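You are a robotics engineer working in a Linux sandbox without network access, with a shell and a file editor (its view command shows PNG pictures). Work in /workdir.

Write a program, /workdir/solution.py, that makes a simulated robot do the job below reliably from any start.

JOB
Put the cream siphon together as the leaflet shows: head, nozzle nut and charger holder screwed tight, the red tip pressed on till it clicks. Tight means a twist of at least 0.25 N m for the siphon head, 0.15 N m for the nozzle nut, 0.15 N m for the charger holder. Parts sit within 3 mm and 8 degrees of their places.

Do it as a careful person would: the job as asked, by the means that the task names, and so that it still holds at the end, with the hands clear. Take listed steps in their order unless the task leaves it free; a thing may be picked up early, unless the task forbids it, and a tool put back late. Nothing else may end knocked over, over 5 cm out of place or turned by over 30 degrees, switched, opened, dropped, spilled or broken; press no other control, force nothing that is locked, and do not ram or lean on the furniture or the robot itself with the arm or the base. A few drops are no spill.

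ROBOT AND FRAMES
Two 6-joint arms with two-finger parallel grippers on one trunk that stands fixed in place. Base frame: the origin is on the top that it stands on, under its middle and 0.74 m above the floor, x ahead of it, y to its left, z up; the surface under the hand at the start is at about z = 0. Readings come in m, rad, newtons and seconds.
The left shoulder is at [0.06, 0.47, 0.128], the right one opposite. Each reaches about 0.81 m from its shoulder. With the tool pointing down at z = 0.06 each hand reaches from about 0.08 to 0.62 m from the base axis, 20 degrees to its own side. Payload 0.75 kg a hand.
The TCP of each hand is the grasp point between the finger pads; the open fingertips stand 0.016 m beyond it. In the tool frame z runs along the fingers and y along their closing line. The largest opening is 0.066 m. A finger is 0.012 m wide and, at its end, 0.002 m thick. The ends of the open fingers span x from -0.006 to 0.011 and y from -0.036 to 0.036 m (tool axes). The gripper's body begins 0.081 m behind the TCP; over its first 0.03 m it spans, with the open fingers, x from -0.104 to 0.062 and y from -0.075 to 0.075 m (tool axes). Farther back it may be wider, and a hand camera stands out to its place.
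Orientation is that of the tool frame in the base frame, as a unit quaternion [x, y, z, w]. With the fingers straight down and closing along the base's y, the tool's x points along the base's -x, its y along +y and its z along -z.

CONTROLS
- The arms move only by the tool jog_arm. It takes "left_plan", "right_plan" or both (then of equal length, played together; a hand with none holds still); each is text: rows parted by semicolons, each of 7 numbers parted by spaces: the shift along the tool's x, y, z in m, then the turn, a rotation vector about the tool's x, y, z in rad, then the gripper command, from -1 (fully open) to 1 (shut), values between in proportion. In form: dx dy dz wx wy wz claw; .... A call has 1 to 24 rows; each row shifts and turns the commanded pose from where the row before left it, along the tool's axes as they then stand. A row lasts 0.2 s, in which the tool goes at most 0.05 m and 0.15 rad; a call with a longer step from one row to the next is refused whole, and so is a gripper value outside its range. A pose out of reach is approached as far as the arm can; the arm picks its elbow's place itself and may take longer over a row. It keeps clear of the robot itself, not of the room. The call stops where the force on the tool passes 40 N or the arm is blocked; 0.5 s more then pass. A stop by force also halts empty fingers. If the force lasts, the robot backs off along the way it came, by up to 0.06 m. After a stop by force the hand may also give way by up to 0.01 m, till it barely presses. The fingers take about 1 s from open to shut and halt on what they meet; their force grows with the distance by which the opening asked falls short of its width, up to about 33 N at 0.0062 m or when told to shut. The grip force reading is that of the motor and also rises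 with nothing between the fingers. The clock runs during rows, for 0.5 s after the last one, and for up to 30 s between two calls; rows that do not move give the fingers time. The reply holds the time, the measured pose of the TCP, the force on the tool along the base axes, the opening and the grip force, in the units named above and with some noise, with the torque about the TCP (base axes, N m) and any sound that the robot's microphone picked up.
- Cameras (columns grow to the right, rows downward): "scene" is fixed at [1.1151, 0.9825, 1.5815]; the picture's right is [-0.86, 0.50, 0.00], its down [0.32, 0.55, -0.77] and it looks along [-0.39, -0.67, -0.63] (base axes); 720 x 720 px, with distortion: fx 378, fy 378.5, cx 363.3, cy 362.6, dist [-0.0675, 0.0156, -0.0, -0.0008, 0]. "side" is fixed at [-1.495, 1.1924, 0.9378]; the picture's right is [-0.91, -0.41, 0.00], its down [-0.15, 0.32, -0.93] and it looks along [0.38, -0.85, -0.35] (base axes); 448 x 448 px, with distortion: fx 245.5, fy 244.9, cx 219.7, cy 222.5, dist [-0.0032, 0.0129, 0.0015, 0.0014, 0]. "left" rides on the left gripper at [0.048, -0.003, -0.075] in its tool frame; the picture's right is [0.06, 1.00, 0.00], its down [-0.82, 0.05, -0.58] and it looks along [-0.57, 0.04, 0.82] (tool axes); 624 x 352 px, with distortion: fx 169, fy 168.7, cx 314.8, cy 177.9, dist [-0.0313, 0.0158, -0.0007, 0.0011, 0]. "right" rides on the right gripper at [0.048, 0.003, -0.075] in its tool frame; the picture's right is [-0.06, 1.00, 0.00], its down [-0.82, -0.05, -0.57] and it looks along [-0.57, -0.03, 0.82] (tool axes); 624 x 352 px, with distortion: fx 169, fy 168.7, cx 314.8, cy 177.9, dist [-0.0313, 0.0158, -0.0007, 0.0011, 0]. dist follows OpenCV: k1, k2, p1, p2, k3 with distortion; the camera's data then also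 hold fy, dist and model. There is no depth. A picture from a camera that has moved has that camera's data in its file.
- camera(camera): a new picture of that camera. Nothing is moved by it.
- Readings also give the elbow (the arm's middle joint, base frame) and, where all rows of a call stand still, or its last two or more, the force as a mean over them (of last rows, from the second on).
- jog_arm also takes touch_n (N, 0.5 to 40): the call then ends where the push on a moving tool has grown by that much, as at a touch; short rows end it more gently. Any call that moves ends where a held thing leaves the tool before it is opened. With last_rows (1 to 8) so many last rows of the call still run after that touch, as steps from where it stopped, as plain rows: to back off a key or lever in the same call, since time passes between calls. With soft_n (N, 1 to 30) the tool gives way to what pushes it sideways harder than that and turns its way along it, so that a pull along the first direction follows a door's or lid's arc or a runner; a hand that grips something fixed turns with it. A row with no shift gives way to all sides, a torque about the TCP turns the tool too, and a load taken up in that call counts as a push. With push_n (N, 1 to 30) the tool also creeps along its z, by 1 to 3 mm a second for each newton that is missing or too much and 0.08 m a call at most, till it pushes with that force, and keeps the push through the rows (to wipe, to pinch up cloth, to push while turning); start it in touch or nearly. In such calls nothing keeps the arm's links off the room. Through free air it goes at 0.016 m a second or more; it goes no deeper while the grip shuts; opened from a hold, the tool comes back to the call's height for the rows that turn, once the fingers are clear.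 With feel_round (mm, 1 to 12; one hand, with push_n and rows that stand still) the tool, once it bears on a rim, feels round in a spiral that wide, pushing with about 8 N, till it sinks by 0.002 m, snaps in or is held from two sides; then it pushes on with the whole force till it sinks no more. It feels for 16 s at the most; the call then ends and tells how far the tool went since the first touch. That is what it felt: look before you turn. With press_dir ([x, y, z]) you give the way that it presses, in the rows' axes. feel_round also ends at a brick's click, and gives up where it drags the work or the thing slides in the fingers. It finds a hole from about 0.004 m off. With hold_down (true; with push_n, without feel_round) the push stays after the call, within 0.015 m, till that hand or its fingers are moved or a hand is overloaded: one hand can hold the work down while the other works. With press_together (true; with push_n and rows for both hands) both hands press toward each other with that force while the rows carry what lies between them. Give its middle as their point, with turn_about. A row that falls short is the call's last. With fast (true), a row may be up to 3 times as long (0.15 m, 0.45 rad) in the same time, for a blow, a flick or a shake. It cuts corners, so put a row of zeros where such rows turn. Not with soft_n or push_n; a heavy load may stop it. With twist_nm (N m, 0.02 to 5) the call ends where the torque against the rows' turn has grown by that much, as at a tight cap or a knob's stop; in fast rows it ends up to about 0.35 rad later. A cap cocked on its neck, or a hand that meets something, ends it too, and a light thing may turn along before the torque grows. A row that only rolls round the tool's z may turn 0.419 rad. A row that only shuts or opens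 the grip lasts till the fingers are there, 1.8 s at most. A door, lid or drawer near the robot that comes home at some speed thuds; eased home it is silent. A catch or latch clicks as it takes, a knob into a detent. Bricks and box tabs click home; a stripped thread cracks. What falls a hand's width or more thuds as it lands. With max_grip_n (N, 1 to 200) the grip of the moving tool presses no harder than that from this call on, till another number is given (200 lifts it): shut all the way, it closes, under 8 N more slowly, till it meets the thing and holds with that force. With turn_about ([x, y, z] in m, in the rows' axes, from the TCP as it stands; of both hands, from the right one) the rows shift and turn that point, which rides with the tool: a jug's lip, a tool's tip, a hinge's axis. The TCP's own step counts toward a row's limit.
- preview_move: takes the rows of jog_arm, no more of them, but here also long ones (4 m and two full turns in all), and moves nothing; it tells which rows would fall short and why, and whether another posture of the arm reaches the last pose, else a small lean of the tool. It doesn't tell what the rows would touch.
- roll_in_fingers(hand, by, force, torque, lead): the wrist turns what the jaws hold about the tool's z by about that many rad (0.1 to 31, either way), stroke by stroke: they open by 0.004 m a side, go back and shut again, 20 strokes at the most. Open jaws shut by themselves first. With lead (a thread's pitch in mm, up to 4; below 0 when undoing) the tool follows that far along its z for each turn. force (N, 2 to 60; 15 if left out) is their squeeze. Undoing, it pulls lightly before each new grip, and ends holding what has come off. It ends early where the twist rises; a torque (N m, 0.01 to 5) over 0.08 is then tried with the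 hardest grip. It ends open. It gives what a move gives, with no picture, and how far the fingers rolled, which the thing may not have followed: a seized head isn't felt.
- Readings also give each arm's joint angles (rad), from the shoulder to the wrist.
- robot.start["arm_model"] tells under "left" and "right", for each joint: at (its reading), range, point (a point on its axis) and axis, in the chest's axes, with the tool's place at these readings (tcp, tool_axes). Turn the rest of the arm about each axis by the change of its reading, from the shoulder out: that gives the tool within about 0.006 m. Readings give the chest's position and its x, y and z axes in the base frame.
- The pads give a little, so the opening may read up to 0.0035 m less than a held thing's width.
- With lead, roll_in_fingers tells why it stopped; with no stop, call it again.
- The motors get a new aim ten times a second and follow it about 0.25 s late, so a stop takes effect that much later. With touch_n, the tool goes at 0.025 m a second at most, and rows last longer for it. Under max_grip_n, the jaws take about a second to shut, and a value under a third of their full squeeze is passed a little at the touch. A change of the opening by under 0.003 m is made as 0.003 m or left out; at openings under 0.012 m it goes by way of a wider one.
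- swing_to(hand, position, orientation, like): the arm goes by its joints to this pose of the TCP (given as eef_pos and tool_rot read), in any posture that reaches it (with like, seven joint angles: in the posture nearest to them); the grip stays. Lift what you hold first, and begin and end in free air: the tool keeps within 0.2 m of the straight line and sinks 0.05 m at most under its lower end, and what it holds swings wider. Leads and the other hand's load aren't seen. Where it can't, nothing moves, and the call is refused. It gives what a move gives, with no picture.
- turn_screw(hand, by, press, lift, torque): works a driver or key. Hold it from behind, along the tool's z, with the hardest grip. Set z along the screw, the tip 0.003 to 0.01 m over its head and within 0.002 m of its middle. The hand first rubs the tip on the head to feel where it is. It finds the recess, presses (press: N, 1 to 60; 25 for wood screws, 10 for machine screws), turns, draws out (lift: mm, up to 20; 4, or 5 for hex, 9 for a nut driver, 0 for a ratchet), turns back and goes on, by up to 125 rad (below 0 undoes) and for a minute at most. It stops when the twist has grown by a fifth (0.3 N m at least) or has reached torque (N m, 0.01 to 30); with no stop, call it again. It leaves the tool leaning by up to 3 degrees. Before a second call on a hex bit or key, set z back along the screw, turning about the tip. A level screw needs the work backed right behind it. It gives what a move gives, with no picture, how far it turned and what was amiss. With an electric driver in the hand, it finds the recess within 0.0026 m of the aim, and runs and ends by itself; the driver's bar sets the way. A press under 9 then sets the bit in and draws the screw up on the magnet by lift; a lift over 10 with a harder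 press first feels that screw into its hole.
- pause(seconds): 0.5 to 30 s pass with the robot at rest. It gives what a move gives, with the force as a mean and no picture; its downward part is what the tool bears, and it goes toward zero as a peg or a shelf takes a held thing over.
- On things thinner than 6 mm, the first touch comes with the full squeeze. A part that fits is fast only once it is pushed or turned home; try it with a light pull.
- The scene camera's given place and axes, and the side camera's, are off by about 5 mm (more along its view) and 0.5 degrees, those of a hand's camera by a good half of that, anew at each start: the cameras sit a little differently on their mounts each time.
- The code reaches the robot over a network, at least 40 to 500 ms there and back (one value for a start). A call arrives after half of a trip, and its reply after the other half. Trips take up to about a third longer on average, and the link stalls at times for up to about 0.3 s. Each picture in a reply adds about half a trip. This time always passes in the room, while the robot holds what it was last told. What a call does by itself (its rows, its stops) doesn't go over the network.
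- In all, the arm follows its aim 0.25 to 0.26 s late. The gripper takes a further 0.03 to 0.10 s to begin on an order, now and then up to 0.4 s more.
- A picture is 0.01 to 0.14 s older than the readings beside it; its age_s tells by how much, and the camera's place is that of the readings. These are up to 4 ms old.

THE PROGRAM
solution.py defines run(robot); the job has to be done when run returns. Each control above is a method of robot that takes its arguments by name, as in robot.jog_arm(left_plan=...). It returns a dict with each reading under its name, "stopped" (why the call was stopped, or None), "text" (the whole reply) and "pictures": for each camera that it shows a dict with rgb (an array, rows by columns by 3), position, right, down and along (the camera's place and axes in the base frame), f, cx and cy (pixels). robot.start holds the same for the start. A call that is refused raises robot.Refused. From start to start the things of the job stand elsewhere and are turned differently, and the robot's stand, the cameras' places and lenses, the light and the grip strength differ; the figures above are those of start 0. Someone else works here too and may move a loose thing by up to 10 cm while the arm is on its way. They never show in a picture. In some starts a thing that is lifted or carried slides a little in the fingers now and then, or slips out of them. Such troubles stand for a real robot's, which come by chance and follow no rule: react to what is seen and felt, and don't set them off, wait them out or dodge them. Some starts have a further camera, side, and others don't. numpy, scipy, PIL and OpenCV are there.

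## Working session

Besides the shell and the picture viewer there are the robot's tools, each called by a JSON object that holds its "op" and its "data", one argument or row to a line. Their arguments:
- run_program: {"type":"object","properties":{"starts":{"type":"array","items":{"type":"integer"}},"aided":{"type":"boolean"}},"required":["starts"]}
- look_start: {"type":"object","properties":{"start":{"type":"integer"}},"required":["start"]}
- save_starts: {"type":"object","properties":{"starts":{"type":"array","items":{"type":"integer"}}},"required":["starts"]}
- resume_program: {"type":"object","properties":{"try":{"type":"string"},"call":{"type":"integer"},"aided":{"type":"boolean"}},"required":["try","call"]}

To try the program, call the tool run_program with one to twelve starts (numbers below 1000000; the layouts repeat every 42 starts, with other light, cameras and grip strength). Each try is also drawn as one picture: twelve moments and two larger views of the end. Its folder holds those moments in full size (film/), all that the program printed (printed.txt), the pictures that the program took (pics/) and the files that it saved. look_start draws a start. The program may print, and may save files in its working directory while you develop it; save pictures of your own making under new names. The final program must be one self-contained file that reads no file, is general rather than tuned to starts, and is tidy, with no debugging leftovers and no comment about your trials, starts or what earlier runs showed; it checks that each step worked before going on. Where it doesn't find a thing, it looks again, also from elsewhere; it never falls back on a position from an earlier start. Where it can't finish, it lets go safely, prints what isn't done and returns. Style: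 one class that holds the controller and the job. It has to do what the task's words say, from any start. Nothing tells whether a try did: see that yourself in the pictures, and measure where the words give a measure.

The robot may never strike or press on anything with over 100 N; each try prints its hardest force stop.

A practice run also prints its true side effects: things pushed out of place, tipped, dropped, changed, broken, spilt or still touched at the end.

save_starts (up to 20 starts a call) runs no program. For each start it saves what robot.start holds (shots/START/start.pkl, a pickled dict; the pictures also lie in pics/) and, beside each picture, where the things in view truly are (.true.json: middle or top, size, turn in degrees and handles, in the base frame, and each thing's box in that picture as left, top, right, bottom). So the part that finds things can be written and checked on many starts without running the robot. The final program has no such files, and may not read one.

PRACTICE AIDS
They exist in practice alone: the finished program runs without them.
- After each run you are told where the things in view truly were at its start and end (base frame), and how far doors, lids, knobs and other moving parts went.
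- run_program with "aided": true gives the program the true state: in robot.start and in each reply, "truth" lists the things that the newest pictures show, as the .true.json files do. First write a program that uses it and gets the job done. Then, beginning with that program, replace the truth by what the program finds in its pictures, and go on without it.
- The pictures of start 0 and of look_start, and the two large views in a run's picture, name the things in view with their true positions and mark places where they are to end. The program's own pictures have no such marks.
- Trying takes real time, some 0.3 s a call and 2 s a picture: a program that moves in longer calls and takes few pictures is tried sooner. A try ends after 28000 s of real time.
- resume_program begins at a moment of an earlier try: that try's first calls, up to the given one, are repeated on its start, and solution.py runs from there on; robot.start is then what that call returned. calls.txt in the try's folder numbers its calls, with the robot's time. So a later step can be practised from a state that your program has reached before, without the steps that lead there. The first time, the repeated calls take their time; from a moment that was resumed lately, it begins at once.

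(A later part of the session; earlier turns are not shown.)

```bash
cd /workdir && cat src/d_motion.py
```

```text
# ---------------------------------------------------------------- the job

CELL = 0.01  # the map of what stands round the parts
MAP_CORNER = np.array([-0.3, -0.8, 0.0])
MAP_X, MAP_Y = np.meshgrid(MAP_CORNER[0] + CELL * np.arange(120), MAP_CORNER[1] + CELL * np.arange(161), indexing="ij")
BOARD = 0.01  # the parts lie on the table or on a board this thick
MARGIN = 0.02  # kept from everything on the way
# Poses of the right hand for the first pictures (x, y, z, heading, tilt, lean); the left hand mirrors them.
SURVEY = [(0.33, -0.40, 0.29, 0.8, 0.6, -0.2), (0.22, -0.45, 0.22, 1.4, 0.6, 0.1), (0.14, -0.36, 0.30, 2.5, 0.0, -0.3),
          (0.12, -0.30, 0.24, 1.4, 0.7, -0.1), (0.14, -0.20, 0.26, 0.4, 0.7, 0.3), (0.22, -0.28, 0.23, 1.5, -0.4, -0.6),
          (0.31, -0.24, 0.28, 2.8, -0.3, 0.3), (0.25, 0.00, 0.22, 2.6, -0.3, -0.2), (0.13, -0.07, 0.23, -0.2, -0.2, -0.3),
          (0.24, -0.13, 0.28, -0.6, -0.2, 0.2), (0.29, -0.14, 0.22, 0.1, 0.3, 0.0)]
REST = (0.24, -0.42, 0.28, 0.3, 0.0, 0.0)


class SiphonJob:
    """The controller of both arms and the steps of the leaflet."""

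    class Trouble(Exception):
        """A step did not go as it should."""

    def __init__(self, robot):
        self.robot = robot
        self.random = np.random.default_rng(0)
        self.arms = {}
        for hand, side in SIDE.items():
            model, picture = robot.start["arm_model"][hand], robot.start["pictures"][hand]
            q = np.delete(model["at"], 2)
            self.arms[hand] = Record(side=side, q=q, aim=chain(side, q)[0], play=np.zeros(6), grip=-1.0, opening=WIDEST, load=None,
                                     errors=np.zeros(len(ERROR_SPREAD)), lens=lens_of(picture),
                                     mount=invert(chain(side, q)[0]) @ picture_pose(picture))
        self.places = {}  # where the parts that are in no hand stand or lie
        self.built = ["bottle"]
        self.set_relief(np.where(MAP_X > 0.47, 0.27, 0.15))

    # ------------------------------------------------------------ moving

    def call(self, name, **arguments):
        reply = getattr(self.robot, name)(**arguments)
        for hand, arm in self.arms.items():
            if hand + "_eef_pos" in reply:
                q = np.delete(reply[hand + "_joint angles"], 2)
                J = jacobian(arm.side, q)[:3]
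                rest = reply[hand + "_eef_pos"] - chain(arm.side, q)[0][:3, 3]
                arm.q = q + np.linalg.solve(J.T @ J + 0.03 * np.eye(6), J.T @ rest)
                arm.opening = reply[hand + "_grip_width"]
        return reply

    def tool(self, hand):
        arm = self.arms[hand]
        return true_tool(arm.side, arm.errors, arm.q)

    def angles(self, hand, tools):
        """The joint readings, in both wrist postures, at which the tool truly has these poses."""
        arm = self.arms[hand]
        q = postures(arm.side, invert(foot_pose(arm.side, arm.errors)) @ tools) - arm.errors[:6]
        return q - arm.errors[6:12] * weight_torque(arm.side, q)

    def aimed(self, hand):
        arm = self.arms[hand]
        q = nearest(postures(arm.side, arm.aim), arm.q)
        return arm.q if np.isnan(q).any() or np.abs(q - arm.q).max() > 0.5 else q

    def send(self, hand, aims, grip=None, **options):
        """Plays commanded poses as rows, and keeps track of the commanded pose."""
        arm = self.arms[hand]
        arm.grip = arm.grip if grip is None else grip
        steps = []
        for before, after in zip([arm.aim, *aims], aims):
            step = invert(before) @ after
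            count = int(max(length(step[:3, 3]) / 0.048, length(rotvec(step[:3, :3])) / 0.145)) + 1
            steps += list(between(before, after, np.arange(1, count + 1) / count))
        for batch in np.array_split(steps, (len(steps) + 23) // 24):
            moves = invert(np.array([arm.aim, *batch[:-1]])) @ batch
            rows = np.column_stack([moves[:, :3, 3], rotvec(moves[:, :3, :3]), np.full(len(batch), arm.grip)])
            reply = self.call("jog_arm", **{hand + "_plan": "; ".join(" ".join(f"{v:.6f}" for v in row) for row in rows)}, **options)
            arm.aim = batch[-1]
            if reply["stopped"]:
                arm.aim = chain(arm.side, arm.q)[0]
                break
        return reply

    def follow(self, hand, path, grip=None, **options):
        """Moves the joints along a path of readings, leading each joint by its dead band."""
        arm = self.arms[hand]
        start, aimed = arm.q, self.aimed(hand)
        play, aims = arm.play, []
        for before, q in zip([start, *path], path):
            play = np.clip(play + 15 * (q - before), -PLAY, PLAY)
            aims.append(q + aimed - start + play - arm.play)
        reply = self.send(hand, list(chain(arm.side, aims)[0]), grip, **options)
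        arm.play = np.clip(play + (self.aimed(hand) - aims[-1]) * bool(reply["stopped"]) + 0.5 * (path[-1] - arm.q), -PLAY, PLAY)
        return reply

    def line(self, hand, goal, step=0.015, start=None):
        """Joint readings along the straight way of the tool to the goal, or None."""
        arm = self.arms[hand]
        path = [arm.q if start is None else start]
        here = true_tool(arm.side, arm.errors, path[0])
        move = invert(here) @ goal
        count = int(max(length(move[:3, 3]), 0.15 * length(rotvec(move[:3, :3]))) / step) + 1
        for options in self.angles(hand, between(here, goal, np.arange(1, count + 1) / count)):
            path.append(nearest(options, path[-1]))
        path = np.array(path[1:])
        return path if ((path > LOWEST) & (path < HIGHEST)).all() else None

    def glide(self, hand, goal, step=0.015, grip=None, **options):
        path = self.line(hand, goal, step)
        if path is None:
            raise self.Trouble(f"the {hand} hand cannot reach on")
        return self.follow(hand, path, grip, **options)

    def settle(self, hand, goal, within=0.0005, point=PAD, rise=0.001, tries=6):
        """Brings a point of the tool to its goal in small corrections, judged by the readings."""
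        arm = self.arms[hand]
        for _ in range(tries):
            tool = self.tool(hand)
            miss, askew = apply(goal, point) - apply(tool, point), rotvec(goal[:3, :3] @ tool[:3, :3].T)
            if length(miss[:2]) < within and abs(miss[2]) < max(rise, within) and length(askew) < 0.03:
                return True
            weights = np.array([1 / 0.0001, 1 / 0.0001, 1 / 0.0003, 1 / 0.01, 1 / 0.01, 1 / 0.01])
            J = jacobian(arm.side, arm.q + arm.errors[:6], point) * weights[:, None]
            change = np.linalg.solve(J.T @ J + np.diag((PLAY + 0.003) ** 2 / 0.0001 ** 2), J.T @ (np.r_[miss, askew] * weights))
            self.follow(hand, [arm.q + change])
        return False

    def set_grip(self, hand, opening=None, **options):
        """Opens the fingers that far, or shuts them."""
        arm = self.arms[hand]
        grip = 1.0 if opening is None else float(np.clip(1 - 2 * opening / WIDEST, -1, 1))
        return self.send(hand, [arm.aim], grip, **options)

    # ------------------------------------------------------------ keeping clear

    def set_relief(self, heights):
        """Makes the distance map from the heights of what stands on the table, and from the robot's trunk."""
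        z = CELL * np.arange(50)
        trunk = np.hypot(MAP_X[..., None] + 0.25 * (z - 0.1).clip(0), MAP_Y[..., None]) < np.where(z < 0.1, 0.05, 0.03)
        feet = np.hypot(MAP_X - SHOULDER[0], np.abs(MAP_Y) - SHOULDER[1])[..., None] < np.where(z < 0.03, 0.11, 0.075) * (z < 0.15)
        self.field = np.float32(CELL * (ndimage.distance_transform_edt(~(trunk | feet | (z < heights[..., None]))) - 0.5))

    def balls(self, hand, q, opening=None, load=None):
        """Centres and radii of the balls that cover the hand, what it holds, and the arm."""
        arm = self.arms[hand]
        own = hand_balls(arm.opening if opening is None else opening)
        load = load or arm.load
        if load:
            held = part_balls(load.name)
            own = np.vstack([own, np.column_stack([apply(load.place, held[:, :3]), held[:, 3]])])
        tool, _, pivots = chain(arm.side, np.atleast_2d(q) + arm.errors[:6])
        shares = np.linspace(0, 1, 7)[:-1, None]
        links = [pivots[:, [a]] * (1 - s) + pivots[:, [b]] * s for a, b, s in ((2, 3, shares), (2, 0, shares[:3]))]
        centres = apply(foot_pose(arm.side, arm.errors), np.concatenate([apply(tool, own[:, :3]), *links], 1))
        return centres, np.r_[own[:, 3], np.full(9, 0.045)]

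    def clearance(self, hand, q, opening=None, load=None, skip=(), floor=BOARD, alone=False):
        """For each set of readings the least distance of the arm from things, the table and the other arm."""
        centres, radii = self.balls(hand, q, opening, load)
        cells = np.moveaxis((centres - MAP_CORNER) / CELL, -1, 0)
        room = ndimage.map_coordinates(self.field, cells, order=1, mode="nearest")
        low = np.full(len(radii), BOARD)
        low[:2 * len(FINGER_BALLS)] = low[len(hand_balls(0)):-9] = floor
        room = np.minimum(room, centres[..., 2] - low)
        for name, place in self.places.items():
            if name not in skip:
                room = np.minimum(room, distance_to(name.rstrip("0123456789"), place, centres))
        if not alone:
            (others,), sizes = self.balls(OTHER[hand], self.arms[OTHER[hand]].q)
            squares = (centres ** 2).sum(-1)[..., None] + (others ** 2).sum(-1) - 2 * centres @ others.T
            room = np.minimum(room, (np.sqrt(squares.clip(0)) - sizes).min(-1))
        return (room - radii).min(1)

    def reachable(self, hand, tools, spare=0.1):
        """The easier wrist posture for each pose, and what it costs in travel and strain; infinite where there is none."""
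        arm = self.arms[hand]
        q = self.angles(hand, tools)
        fine = ((q > LOWEST + spare) & (q < HIGHEST - spare)).all(-1) & (q[..., 2] > 0.6) & (np.abs(q[..., 4]) > 0.25)
        fine &= (np.abs(q[..., 3]) < 2.0) & (np.abs(q[..., 0] - 1) < 1.7)
        strain = 3 * (1.0 - q[..., 2]).clip(0) + 0.3 * q[..., 3] ** 2 + 2 * (0.6 - np.abs(q[..., 4])).clip(0)
        cost = np.where(fine, 0.1 * length((q - arm.q) * TRAVEL) + strain, np.inf)
        best = cost.argmin(-1)
        return q[np.arange(len(q)), best], cost.min(-1)

    def plan(self, hand, goal, skip=()):
        """Corners of a free way through joint space to the goal, or None."""
        arm = self.arms[hand]
        ends = np.array([arm.q, goal])
        room = self.clearance(hand, ends, skip=skip)

        def free(a, b):
            q = np.linspace(a, b, int(length((b - a) * TRAVEL) / 0.05) + 3)
            needed = (room - 0.002 + 0.04 * length((q[:, None] - ends) * TRAVEL)).min(1).clip(max=MARGIN)
            return (self.clearance(hand, q, skip=skip) > needed).all()

        if free(*ends):
            return [goal]
        tools = true_tool(arm.side, arm.errors, ends)
        nodes = [*ends, self.rest_angles(hand)]
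        for end, tool in zip(ends, tools):
            lifts = [z * UP - back * tool[:3, 2] for z in (0, 0.04, 0.09, 0.16) for back in (0, 0.05, 0.11) if z + back]
            nodes += [nearest(options, end) for options in self.angles(hand, shifted(tool, np.array(lifts)))]
            nodes += list(end - np.outer((0.12, 0.25, 0.45), (0, 1, 0, 0, 0, 0)))
        shares = self.random.random((70, 1))
        nodes += list(ends[0] * shares + ends[1] * (1 - shares) + self.random.normal((0, -0.3, 0, 0, 0, 0), (0.3, 0.25, 0.3, 0.3, 0.4, 0.5), (70, 6)))
        extra = np.array(nodes[2:])
        extra = extra[((extra > LOWEST + 0.08) & (extra < HIGHEST - 0.08)).all(1) & (extra[:, 2] > 0.55)]
        nodes = np.vstack([ends, extra[self.clearance(hand, extra, skip=skip) > min(MARGIN, room.min() + 0.004)]])
        costs, checked = length((nodes[:, None] - nodes) * TRAVEL) + 0.15, set()
        costs[0, 1] = costs[1, 0] = np.inf
        for _ in range(300):
            before = csgraph.dijkstra(costs, indices=1, return_predecessors=True)[1]
            if before[0] < 0:
                return None
            way = [0]
            while way[-1] != 1:
                way.append(before[way[-1]])
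            for a, b in zip(way, way[1:]):
                if (a, b) not in checked and not free(nodes[a], nodes[b]):
                    costs[a, b] = costs[b, a] = np.inf
                    break
                checked.add((a, b))
            else:
                return list(nodes[way[1:]])
        return None

    def travel(self, hand, goal, corners=None, skip=()):
        """Goes to the readings by a free way."""
        arm = self.arms[hand]
        corners = corners or self.plan(hand, goal, skip)
        if corners is None:
            raise self.Trouble(f"no free way for the {hand} arm")
        path = []
        for a, b in zip([arm.q, *corners], corners):
            tools = chain(arm.side, np.linspace(a, b, 12))[0]
            steps = invert(tools[:-1]) @ tools[1:]
            count = int(11 * max(length(steps[:, :3, 3]).max() / 0.042, length(rotvec(steps[:, :3, :3])).max() / 0.135) * (1.3 if arm.load else 1)) + 1
            path += list(a + np.outer(np.r_[0.35, np.arange(1, count), count - 0.35, count] / count, b - a))
        if self.follow(hand, path)["stopped"]:
            raise self.Trouble(f"the {hand} arm met something on its way")
        if np.abs(arm.q - goal).max() > 0.15:
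            self.swing(hand, goal)

    def swing(self, hand, q):
        """Sets the commanded pose anew, to that of these joint angles."""
        arm = self.arms[hand]
        aim = chain(arm.side, q)[0]
        try:
            self.call("swing_to", hand=hand, position=aim[:3, 3].tolist(), orientation=Rotation.from_matrix(aim[:3, :3]).as_quat().tolist(),
                      like=np.insert(q, 2, 0.0).tolist())
            arm.aim = aim
        except self.robot.Refused:
            if np.abs(arm.q - q).max() > 0.15:
                raise self.Trouble(f"the {hand} arm is not in the posture that was planned")

    def posed(self, hand, x, y, z, heading, tilt, lean):
        """The readings for a pose given for the right hand; mirrored for the left."""
        mirror = -SIDE[hand]
        return self.angles(hand, pose(pointing(mirror * heading, tilt, mirror * lean), (x, mirror * y, z)))[0]

    def rest_angles(self, hand):
        return self.posed(hand, *REST)

    def rest(self, hand):
        if np.abs(self.arms[hand].q - self.rest_angles(hand)).max() > 0.1:
            self.travel(hand, self.rest_angles(hand))

    # ------------------------------------------------------------ seeing

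    def view_from(self, hand, picture=None, q=None):
        """What goes with a picture of this hand: the true place of its camera, and the hands in its way."""
        arm = self.arms[hand]
        view = Record(hand=hand, lens=arm.lens, readings={h: a.q for h, a in self.arms.items()},
                      hulls={h: hand_hulls(a.opening + 0.002 * bool(a.load), h != hand) for h, a in self.arms.items()})
        if picture:
            arm.q = nearest(postures(arm.side, picture_pose(picture) @ invert(arm.mount)), arm.q)
            view.rgb = np.ascontiguousarray(picture["rgb"], np.uint8)
            view.smooth = cv2.GaussianBlur(255 * (np.float32(view.rgb) / 255) ** 0.75, (0, 0), 0.6)
        view.readings[hand] = arm.q if q is None else q
        return self.place_view(view)

    def place_view(self, view):
        tools = {h: true_tool(a.side, a.errors, view.readings[h]) for h, a in self.arms.items()}
        arm = self.arms[view.hand]
        view.camera = tools[view.hand] @ true_mount(arm.errors, arm.mount)
        view.hands = [(invert(tools[h]), view.hulls[h]) for h in (view.hand, OTHER[view.hand])]
        return view

    def look(self, hand):
        return self.view_from(hand, self.call("camera", camera=hand)["pictures"][hand])

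    def survey(self):
        """Pictures of the whole table from both hands."""
        views = []
        for hand in self.arms:
            self.rest(OTHER[hand])
            for spot in SURVEY:
                self.travel(hand, self.posed(hand, *spot))
                views.append(self.look(hand))
        self.rest(hand)
        return views

    def calibrate(self, views):
        """Finds the errors of both arms from the pictures, and returns the points of the room that are well fixed."""
        readings = np.array([view.readings[view.hand] for view in views])
        hands = np.array([view.hand for view in views])

        def cameras_of(errors):
            cameras = np.zeros((len(views), 4, 4))
            for (hand, arm), own in zip(self.arms.items(), errors.reshape(2, -1)):
                cameras[hands == hand] = true_tool(arm.side, own, readings[hands == hand]) @ true_mount(own, arm.mount)
            return cameras

        found, spread = [features(view) for view in views], np.tile(ERROR_SPREAD, 2)
        errors = np.zeros(len(spread))
        for gate, widest, steps in ((0.16, 10, 14), (0.016, 2, 8), (0.011, 1, 6)):
            picture, track, rays = tracks(found, cameras_of(errors), gate)
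            errors, points, scatter, miss = adjust_bundle(cameras_of, errors, spread, picture, track, rays, views[0].lens.focal[0],
                                                          np.geomspace(widest, 0.3, steps).clip(0.5))
            self.note("calibrated", len(points), np.median(miss), np.bincount(picture, miss < 1))
        for arm, own in zip(self.arms.values(), errors.reshape(2, -1)):
            arm.errors = own
        for view in views:
            self.place_view(view)
        return points[(scatter < 0.01) & (np.bincount(track, miss < 1.0) >= 3)]
```

```bash
cd /workdir && cat src/e_see.py src/z_end.py harness.py build.sh solution.py show.py t8.py
```

```text
    def map_room(self, points):
        """Takes what stands higher than the board, and is no part, for an obstacle."""
        points = points[(points[:, 2] > 0.04) & (points[:, 2] < 0.3)]
        for name, place in self.places.items():
            points = points[distance_to(name.rstrip("0123456789"), place, points) > 0.025]
        for hand in self.arms:
            (centres,), radii = self.balls(hand, self.rest_angles(hand))
            points = points[(length(points[:, None] - centres) - radii).min(1) > 0.03]
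        points = points[(length(points[:, :2]) > 0.1) & (length(np.abs(points[:, :2]) - SHOULDER[:2]) > 0.15)]
        points = points[cKDTree(points).query_ball_point(points, 0.04, return_length=True) >= 3]
        heights = np.zeros(MAP_X.shape)
        for x, y, z in points:
            near = np.hypot(MAP_X - x, MAP_Y - y) < 0.02
            heights[near] = np.maximum(heights[near], z + 0.01)
        self.set_relief(ndimage.grey_closing(heights, 9))
        self.note("relief", len(points))

    def vantage(self, hand, marks, near, heights, unlike=(), skip=(), room=0.025):
        """Readings from which the hand's camera sees the marks, from about that near and from another side than before."""
        arm, n = self.arms[hand], 4000
        middle = marks.mean(0)
        rise, bearing = self.random.uniform(*heights, n), self.random.uniform(-np.pi, np.pi, n)
        away = np.column_stack([np.cos(rise) * np.cos(bearing), np.cos(rise) * np.sin(bearing), np.sin(rise)])
        far = near * self.random.uniform(1, 2.2, n)
        aside = self.random.uniform((-0.5, -0.7), (0.5, 0.45), (n, 2))
        cameras = frame(-away, np.cross(-away, UP)) @ turn(2, self.random.uniform(-np.pi, np.pi, n))
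        cameras = cameras @ np.swapaxes(frame(np.column_stack([aside, np.ones(n)])), 1, 2)
        tools = pose(cameras, middle + away * far[:, None]) @ invert(true_mount(arm.errors, arm.mount))
        q, cost = self.reachable(hand, tools)
        cost += 2.5 * np.log(far / near) + 0.3 * length(aside)
        for eye in unlike:
            cost += 2.0 * np.abs(away @ unit(eye - middle)) ** 4
        order = np.argsort(cost)[:np.isfinite(cost).sum()]
        for batch in np.array_split(order, len(order) // 40 + 1):
            for i in batch[self.clearance(hand, q[batch], floor=BOARD + 0.02) > room] if len(batch) else ():
                view = self.view_from(hand, q=q[i])
                hidden = ~in_sight(view, marks, margin=6)
                for name, place in self.places.items():
                    if name not in skip:
                        line = middle + np.outer(np.linspace(0, 1, 40), view.camera[:3, 3] - middle)
                        hidden |= distance_to(name.rstrip("0123456789"), place, line).min() < 0.008
                corners = not hidden.any() and self.plan(hand, q[i])
                if corners:
                    return corners
        return None

    def look_at(self, hand, marks, near, heights, unlike=(), skip=()):
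        corners = self.vantage(hand, marks, near, heights, unlike, skip)
        if corners is None:
            return None
        self.travel(hand, corners[-1], corners)
        return self.look(hand)

    def note(self, *words):
        pass


def run(robot):
    SiphonJob(robot).run()
"""development harness: logging, checkpoints, truth"""
import os; os.environ.setdefault('OMP_NUM_THREADS','1'); os.environ.setdefault('OPENBLAS_NUM_THREADS','1')
import pickle, time, traceback, copy
from siphon import *
import siphon
cv2.setNumThreads(1)
np.set_printoptions(precision=4,suppress=True,linewidth=200)
NAMES={'siphon bottle':'bottle','head gasket':'gasket','valve piston':'piston','gas charger':'charger','siphon head':'head','nozzle nut':'nut','charger holder':'holder','tulip tip':'tip'}
def fmt(w):
    if isinstance(w,(float,np.floating)): return '%.4g'%w
    return str(w)
def light(view):
    return Record(**{k:v for k,v in vars(view).items() if k not in ('smooth','tints')})
def load_view(path):
    v=pickle.load(open(path,'rb')); return revive(v)
def revive(v):
    if hasattr(siphon,'develop'): siphon.develop(v)
    else: v.smooth=cv2.GaussianBlur(255*(np.float32(v.rgb)/255)**0.75,(0,0),0.6)
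    return v
def truth_place(t):
    """rough pose from the practice truth"""
    n=NAMES[t['name']]; c=np.array(t['centre']); tilt=np.radians(t['tilt']); yaw=np.radians(t['yaw'])
    if t['tilt']<45:
        R=turn(2,yaw+np.pi)
        if n=='head': c=c-R[:,0]*0.010
    else: R=frame([np.cos(yaw),np.sin(yaw),0],UP)
    return pose(R,c-R[:,2]*HEIGHT[n]/2-[0.002,0,0])
class Dev(SiphonJob):
    def __init__(s,robot,resume=None):
        if resume:
            s.__dict__.update(pickle.load(open(resume,'rb'))); s.robot=robot
        else:
            s.ncall=0; s.truth={t['name']:t for t in robot.start.get('truth',[])}; s.tag=''; s.now=0
            super().__init__(robot)
        s.out=open('log.txt','w'); s.calls=[]; s.t0=time.time(); os.makedirs('views',exist_ok=True)
    def note(s,*w):
        s.out.write('[%d %.0fs cpu%.0f] '%(s.ncall,s.now,time.process_time())+' '.join(fmt(x) for x in w)+'\n'); s.out.flush()
    def call(s,name,**k):
        aims={h:a.aim.copy() for h,a in s.arms.items()}
        s.ncall+=1
        r=super().call(name,**k)
        s.now=r.get('time',s.now); s.reply=r if name!='camera' else getattr(s,'reply',None)
        for t in r.get('truth',[]) or []: s.truth[t['name']]=t
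        s.calls.append((s.ncall,name,k,{a:b for a,b in r.items() if a!='pictures'},aims,{h:(a.q.copy(),a.play.copy()) for h,a in s.arms.items()}))
        if r.get('stopped'): s.note('STOPPED',name,r['stopped'][:150])
        for line in r.get('text','').split('\n'):
            if any(w in line.lower() for w in ('sound','click','heard','thud','crack')): s.note('SOUND',line)
        return r
    def look(s,hand):
        v=super().look(hand); v.n=s.ncall; v.tag=s.tag; v.truth=copy.deepcopy(s.truth); v.places=dict(s.places)
        pickle.dump(light(v),open('views/%04d.pkl'%s.ncall,'wb')); return v
    def checkpoint(s,name):
        d={k:v for k,v in s.__dict__.items() if k not in ('robot','out','calls','t0')}
        pickle.dump(d,open('cp_%s.pkl'%name,'wb')); s.note('CHECKPOINT',name,s.ncall); s.save()
    def save(s): pickle.dump(s.calls,open('calls.pkl','wb'))
    def guarded(s,f):
        try: f()
        except Exception: s.note(traceback.format_exc()); print(traceback.format_exc()[-600:])
        finally: s.save(); s.note('END wall',time.time()-s.t0)
#!/bin/bash
cd /workdir; cat src/[a-z]_*.py > siphon.py; python -c "import siphon"
import sys; sys.path.insert(0,'/workdir')
from harness import *
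def run(robot):
    j=Dev(robot)
    def job():
        j.tag='survey'; views=j.survey(); points=j.calibrate(views)
        for h,a in j.arms.items(): j.note(h,(a.errors*1000).round(1))
        j.places={NAMES[n]:truth_place(t) for n,t in j.truth.items() if n in NAMES}
        j.map_room(points); j.points=points; j.checkpoint('survey')
        for name,place in sorted(j.places.items(),key=lambda a:a[1][1,3]):
            hand='right' if place[1,3]<0.0 else 'left'; j.rest(OTHER[hand]); j.tag=name; eyes=[]
            marks=apply(place,np.array([(0,0,0),(0,0,HEIGHT[name])]))
            for k in range(3):
                v=j.look_at(hand,marks,0.10+HEIGHT[name]*0.6,(0.5,1.2),eyes,skip=[name])
                j.note(name,hand,v is not None and (v.camera[:3,3]-marks.mean(0)))
                if v: eyes.append(v.camera[:3,3])
        j.rest('left'); j.rest('right'); j.checkpoint('looked')
    j.guarded(job)
from harness import *
import glob
from tools import mont
def loadjob(run,cp):
    j=Dev.__new__(Dev); j.__dict__.update(pickle.load(open(f'{run}/cp_{cp}.pkl','rb'))); j.note=lambda *w:print(*[fmt(x) for x in w]); return j
def views_of(run,j=None,tag=None):
    V=[pickle.load(open(f,'rb')) for f in sorted(glob.glob(run+'/views/*.pkl'))]
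    V=[revive(v) for v in V if tag is None or v.tag==tag]
    if j: [j.place_view(v) for v in V]
    return V
def draw(v,parts,screens={},size=300,pad=1.6,centre=None,half=None,text=''):
    cols=visible_outline(v,parts,screens,1.5); uv=project(v.lens,v.camera,cols[0])
    if centre is not None:
        c=project(v.lens,v.camera,np.array(centre)); h=half/length(centre-v.camera[:3,3])*169
    elif len(uv)<3: return np.zeros((size,size,3),np.uint8)
    else: c=(uv.min(0)+uv.max(0))/2; h=max(np.ptp(uv,axis=0).max()*pad/2,15)
    k=size/2/h; at=centre if centre is not None else cols[0].mean(0)
    up=project(v.lens,v.camera,at+UP*0.001)-project(v.lens,v.camera,at); a=np.arctan2(up[0],-up[1]); R=np.array([[np.cos(a),np.sin(a)],[-np.sin(a),np.cos(a)]])*k
    im=cv2.warpAffine(v.rgb[...,::-1].copy(),np.c_[R,size/2-R@c],(size,size),flags=cv2.INTER_CUBIC); im=np.clip(255*(im/255.)**0.75,0,255).astype(np.uint8)
    for u,f in zip(uv,cols[4]): cv2.circle(im,tuple(np.round((size/2+R@(u-c))*8).astype(int)),5,(0,255,0) if f else (255,255,0),-1,cv2.LINE_AA,3)
    cv2.putText(im,text,(3,size-5),0,0.4,(255,255,255),1)
    return im
from show import *
import sys
np.set_printoptions(precision=1)
ims=[]
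for run in sys.argv[1:]:
    j=loadjob(run,'survey'); V=views_of(run,j); print(run)
    for tn,n in NAMES.items():
        U=[v for v in V if v.tag==n]
        if not U or tn not in U[-1].truth: continue
        P=truth_place(U[-1].truth[tn]); lying=abs(P[2,2])<0.5
        g,=fit([group({n:P},0.004,0.05,0.2 if lying or n=='head' else 0)],U,slack=0.0004); Q=g.parts[n]; s=''
        for v in U:
            g1,=fit([group({n:Q},0.002)],[v],slack=0,reaches=(3,2)); d=g1.parts[n][:3,3]-Q[:3,3]; u=unit(Q[:3,3]-v.camera[:3,3]); s+=' %.1f(%.2f)'%(length(d-u*(d@u))*1000,g1.score)
        print('%8s %s score %.2f'%(n,U[0].hand[0],g.score),(middle_of(n,Q)-middle_of(n,P))*1000,'tilt %.1f'%np.degrees(np.arccos(Q[2,2])),s)
        if run==sys.argv[-1]: ims+=[draw(v,g.parts) for v in U]
mont(ims,'v/a.png',cols=6,labels=['']*99)
```

View /workdir/start0/pics/000_right.png

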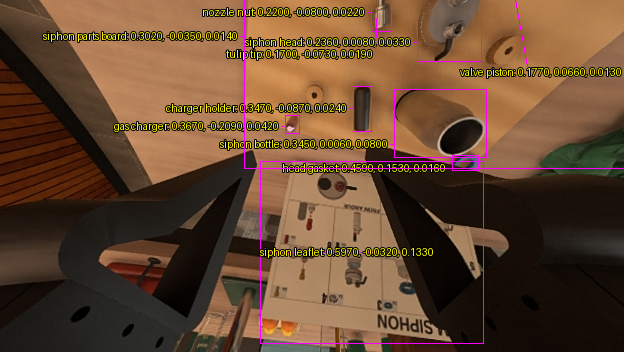

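```bash
cd /workdir && cat tools.py fake.py t9.py; ls runs; ls runs/007_start0 runs/007_start0/views; cat shots/0/pics/*right*.true.json | head -80
```

```text
import cv2, numpy as np, json, glob, os
def mont(files, out, cols=2, scale=1.0, rot=False, labels=None, crop=None):
    ims=[]
    for i,f in enumerate(files):
        im=cv2.imread(f) if isinstance(f,str) else f
        if crop is not None: im=im[crop[1]:crop[3],crop[0]:crop[2]]
        if rot: im=cv2.rotate(im,cv2.ROTATE_180)
        im=cv2.resize(im,None,fx=scale,fy=scale,interpolation=cv2.INTER_CUBIC if scale>1 else cv2.INTER_AREA)
        lab=labels[i] if labels else (f[-28:] if isinstance(f,str) else str(i))
        cv2.putText(im,str(lab),(4,14),cv2.FONT_HERSHEY_SIMPLEX,0.45,(0,255,255),1)
        ims.append(im)
    h=max(i.shape[0] for i in ims); w=max(i.shape[1] for i in ims)
    rows=(len(ims)+cols-1)//cols
    M=np.zeros((rows*h,cols*w,3),np.uint8)
    for i,im in enumerate(ims):
        M[(i//cols)*h:(i//cols)*h+im.shape[0],(i%cols)*w:(i%cols)*w+im.shape[1]]=im
    cv2.imwrite(out,M)
def truth(s):
    T={}
    for c in ['scene','left','right','side']:
        try:
            for t in json.load(open(f'shots/{s}/pics/000_{c}.true.json'))['things']: T[t['name']]=t
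        except FileNotFoundError: pass
    return T
"""a kinematic stand-in for the robot, to catch slips in the code without a run"""
from harness import *
class Fake:
    class Refused(Exception): pass
    def __init__(s,n=0):
        from tools import truth
        s.start=pickle.load(open(f'/workdir/shots/{n}/start.pkl','rb')); s.start['truth']=list(truth(n).values())
        s.q={h:np.delete(s.start['arm_model'][h]['at'],2) for h in SIDE}; s.M={h:chain(SIDE[h],s.q[h])[0] for h in SIDE}; s.w={h:0.066 for h in SIDE}; s.t=0
        s.mount={h:invert(s.M[h])@picture_pose(s.start['pictures'][h]) for h in SIDE}
    def reply(s):
        r={'stopped':None,'text':'','time':s.t}
        for h in SIDE: r.update({h+'_eef_pos':s.M[h][:3,3].tolist(),h+'_joint angles':np.insert(s.q[h],2,0).tolist(),h+'_grip_width':s.w[h],h+'_ft_force':[0,0,0],h+'_moment':[0,0,0]})
        return r
    def jog_arm(s,**k):
        for h in SIDE:
            for row in k.get(h+'_plan','').split(';'):
                if not row: continue
                v=np.array(row.split(),float); assert length(v[:3])<=0.05 and length(v[3:6])<=0.15
                s.M[h]=s.M[h]@pose(rotation(v[3:6]),v[:3]); q=nearest(postures(SIDE[h],s.M[h]),s.q[h]); assert not np.isnan(q).any(); s.q[h]=q; s.w[h]=0.033*(1-v[6]); s.t+=0.2
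        s.t+=0.7; return s.reply()
    def camera(s,camera):
        p=dict(s.start['pictures'][camera]); C=s.M[camera]@s.mount[camera]; p.update(position=C[:3,3],right=C[:3,0],down=C[:3,1],along=C[:3,2]); return {'pictures':{camera:p}}
if __name__=='__main__':
    import solution,sys
    r=Fake(int(sys.argv[1])); os.makedirs('/tmp/fake',exist_ok=True); os.chdir('/tmp/fake')
    Dev.calibrate=lambda s,v:np.array([[0.6,0,0.1]]*3)
    solution.run(r); print(open('log.txt').read())
from show import *
import sys
np.set_printoptions(precision=1)
for run in sys.argv[1:]:
    j=loadjob(run,'survey'); V=views_of(run); print(run)
    for U in ([v for v in V if v.tag=='survey'],V):
        for a in j.arms.values(): a.errors=a.errors*0
        [j.place_view(v) for v in U]; t=time.time()
        j.calibrate(U); print('time',time.time()-t)
        for h,a in j.arms.items(): print(h,a.errors*1000)
003_start0
004_start0
005_start0
006_start0
006_start1
007_start0
007_start1
007_start2
007_start3
runs/007_start0:
calls.pkl
calls.txt
cp_looked.pkl
cp_survey.pkl
film
film.png
log.txt
pics
printed.txt
solution.py
views

runs/007_start0/views:
0003.pkl
0005.pkl
0007.pkl
0009.pkl
0011.pkl
0013.pkl
0015.pkl
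0017.pkl
0019.pkl
0021.pkl
0023.pkl
0026.pkl
0028.pkl
0030.pkl
0032.pkl
0034.pkl
0036.pkl
0038.pkl
0040.pkl
0042.pkl
0044.pkl
0046.pkl
0049.pkl
0052.pkl
0054.pkl
0056.pkl
0059.pkl
0062.pkl
0064.pkl
0067.pkl
0069.pkl
0071.pkl
0073.pkl
0075.pkl
0079.pkl
0081.pkl
0083.pkl
0085.pkl
0087.pkl
0090.pkl
0092.pkl
0095.pkl
0098.pkl
0101.pkl
0104.pkl
0107.pkl
{"time_s": 0.0, "things": [{"name": "siphon bottle", "centre": [0.345, 0.006, 0.08], "size": [0.06, 0.06, 0.14], "yaw": 127.0, "tilt": 0, "foot_top_z": [0.01, 0.15], "box": [394, 89, 486, 157]}, {"name": "head gasket", "centre": [0.459, 0.153, 0.016], "size": [0.047, 0.047, 0.011], "yaw": -120.0, "tilt": 0, "foot_top_z": [0.01, 0.021], "box": [452, 155, 478, 170]}, {"name": "valve piston", "centre": [0.177, 0.066, 0.013], "size": [0.012, 0.012, 0.026], "yaw": 128.0, "tilt": 0, "foot_top_z": [0.0, 0.026], "box": [508, -65, 546, -40]}, {"name": "gas charger", "centre": [0.367, -0.209, 0.042], "size": [0.018, 0.017, 0.064], "yaw": -59.0, "tilt": 0, "foot_top_z": [0.01, 0.074], "box": [285, 115, 299, 133]}, {"name": "siphon head", "centre": [0.236, 0.008, 0.033], "size": [0.08, 0.06, 0.046], "yaw": -165.0, "tilt": 0, "foot_top_z": [0.01, 0.056], "box": [417, -24, 481, 61]}, {"name": "nozzle nut", "centre": [0.22, -0.08, 0.022], "size": [0.023, 0.023, 0.034], "yaw": -169.0, "tilt": 90, "foot_top_z": [0.01, 0.033], "box": [371, -7, 391, 31]}, {"name": "charger holder", "centre": [0.347, -0.087, 0.024], "size": [0.027, 0.027, 0.073], "yaw": -78.0, "tilt": 90, "foot_top_z": [0.01, 0.037], "box": [353, 86, 371, 131]}, {"name": "tulip tip", "centre": [0.17, -0.073, 0.019], "size": [0.019, 0.019, 0.038], "yaw": -107.0, "tilt": 87, "foot_top_z": [0.009, 0.029], "box": [379, -49, 415, -33]}, {"name": "siphon parts board", "centre": [0.302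, -0.035, 0.014], "size": [0.5, 0.28, 0.027], "yaw": -106.0, "tilt": 0, "foot_top_z": [0.0, 0.027], "box": [244, -101, 689, 168]}, {"name": "siphon leaflet", "centre": [0.597, -0.032, 0.133], "size": [0.42, 0.193, 0.265], "yaw": -100.0, "tilt": 0, "foot_top_z": [0.0, 0.265], "box": [260, 161, 483, 343]}]}
```

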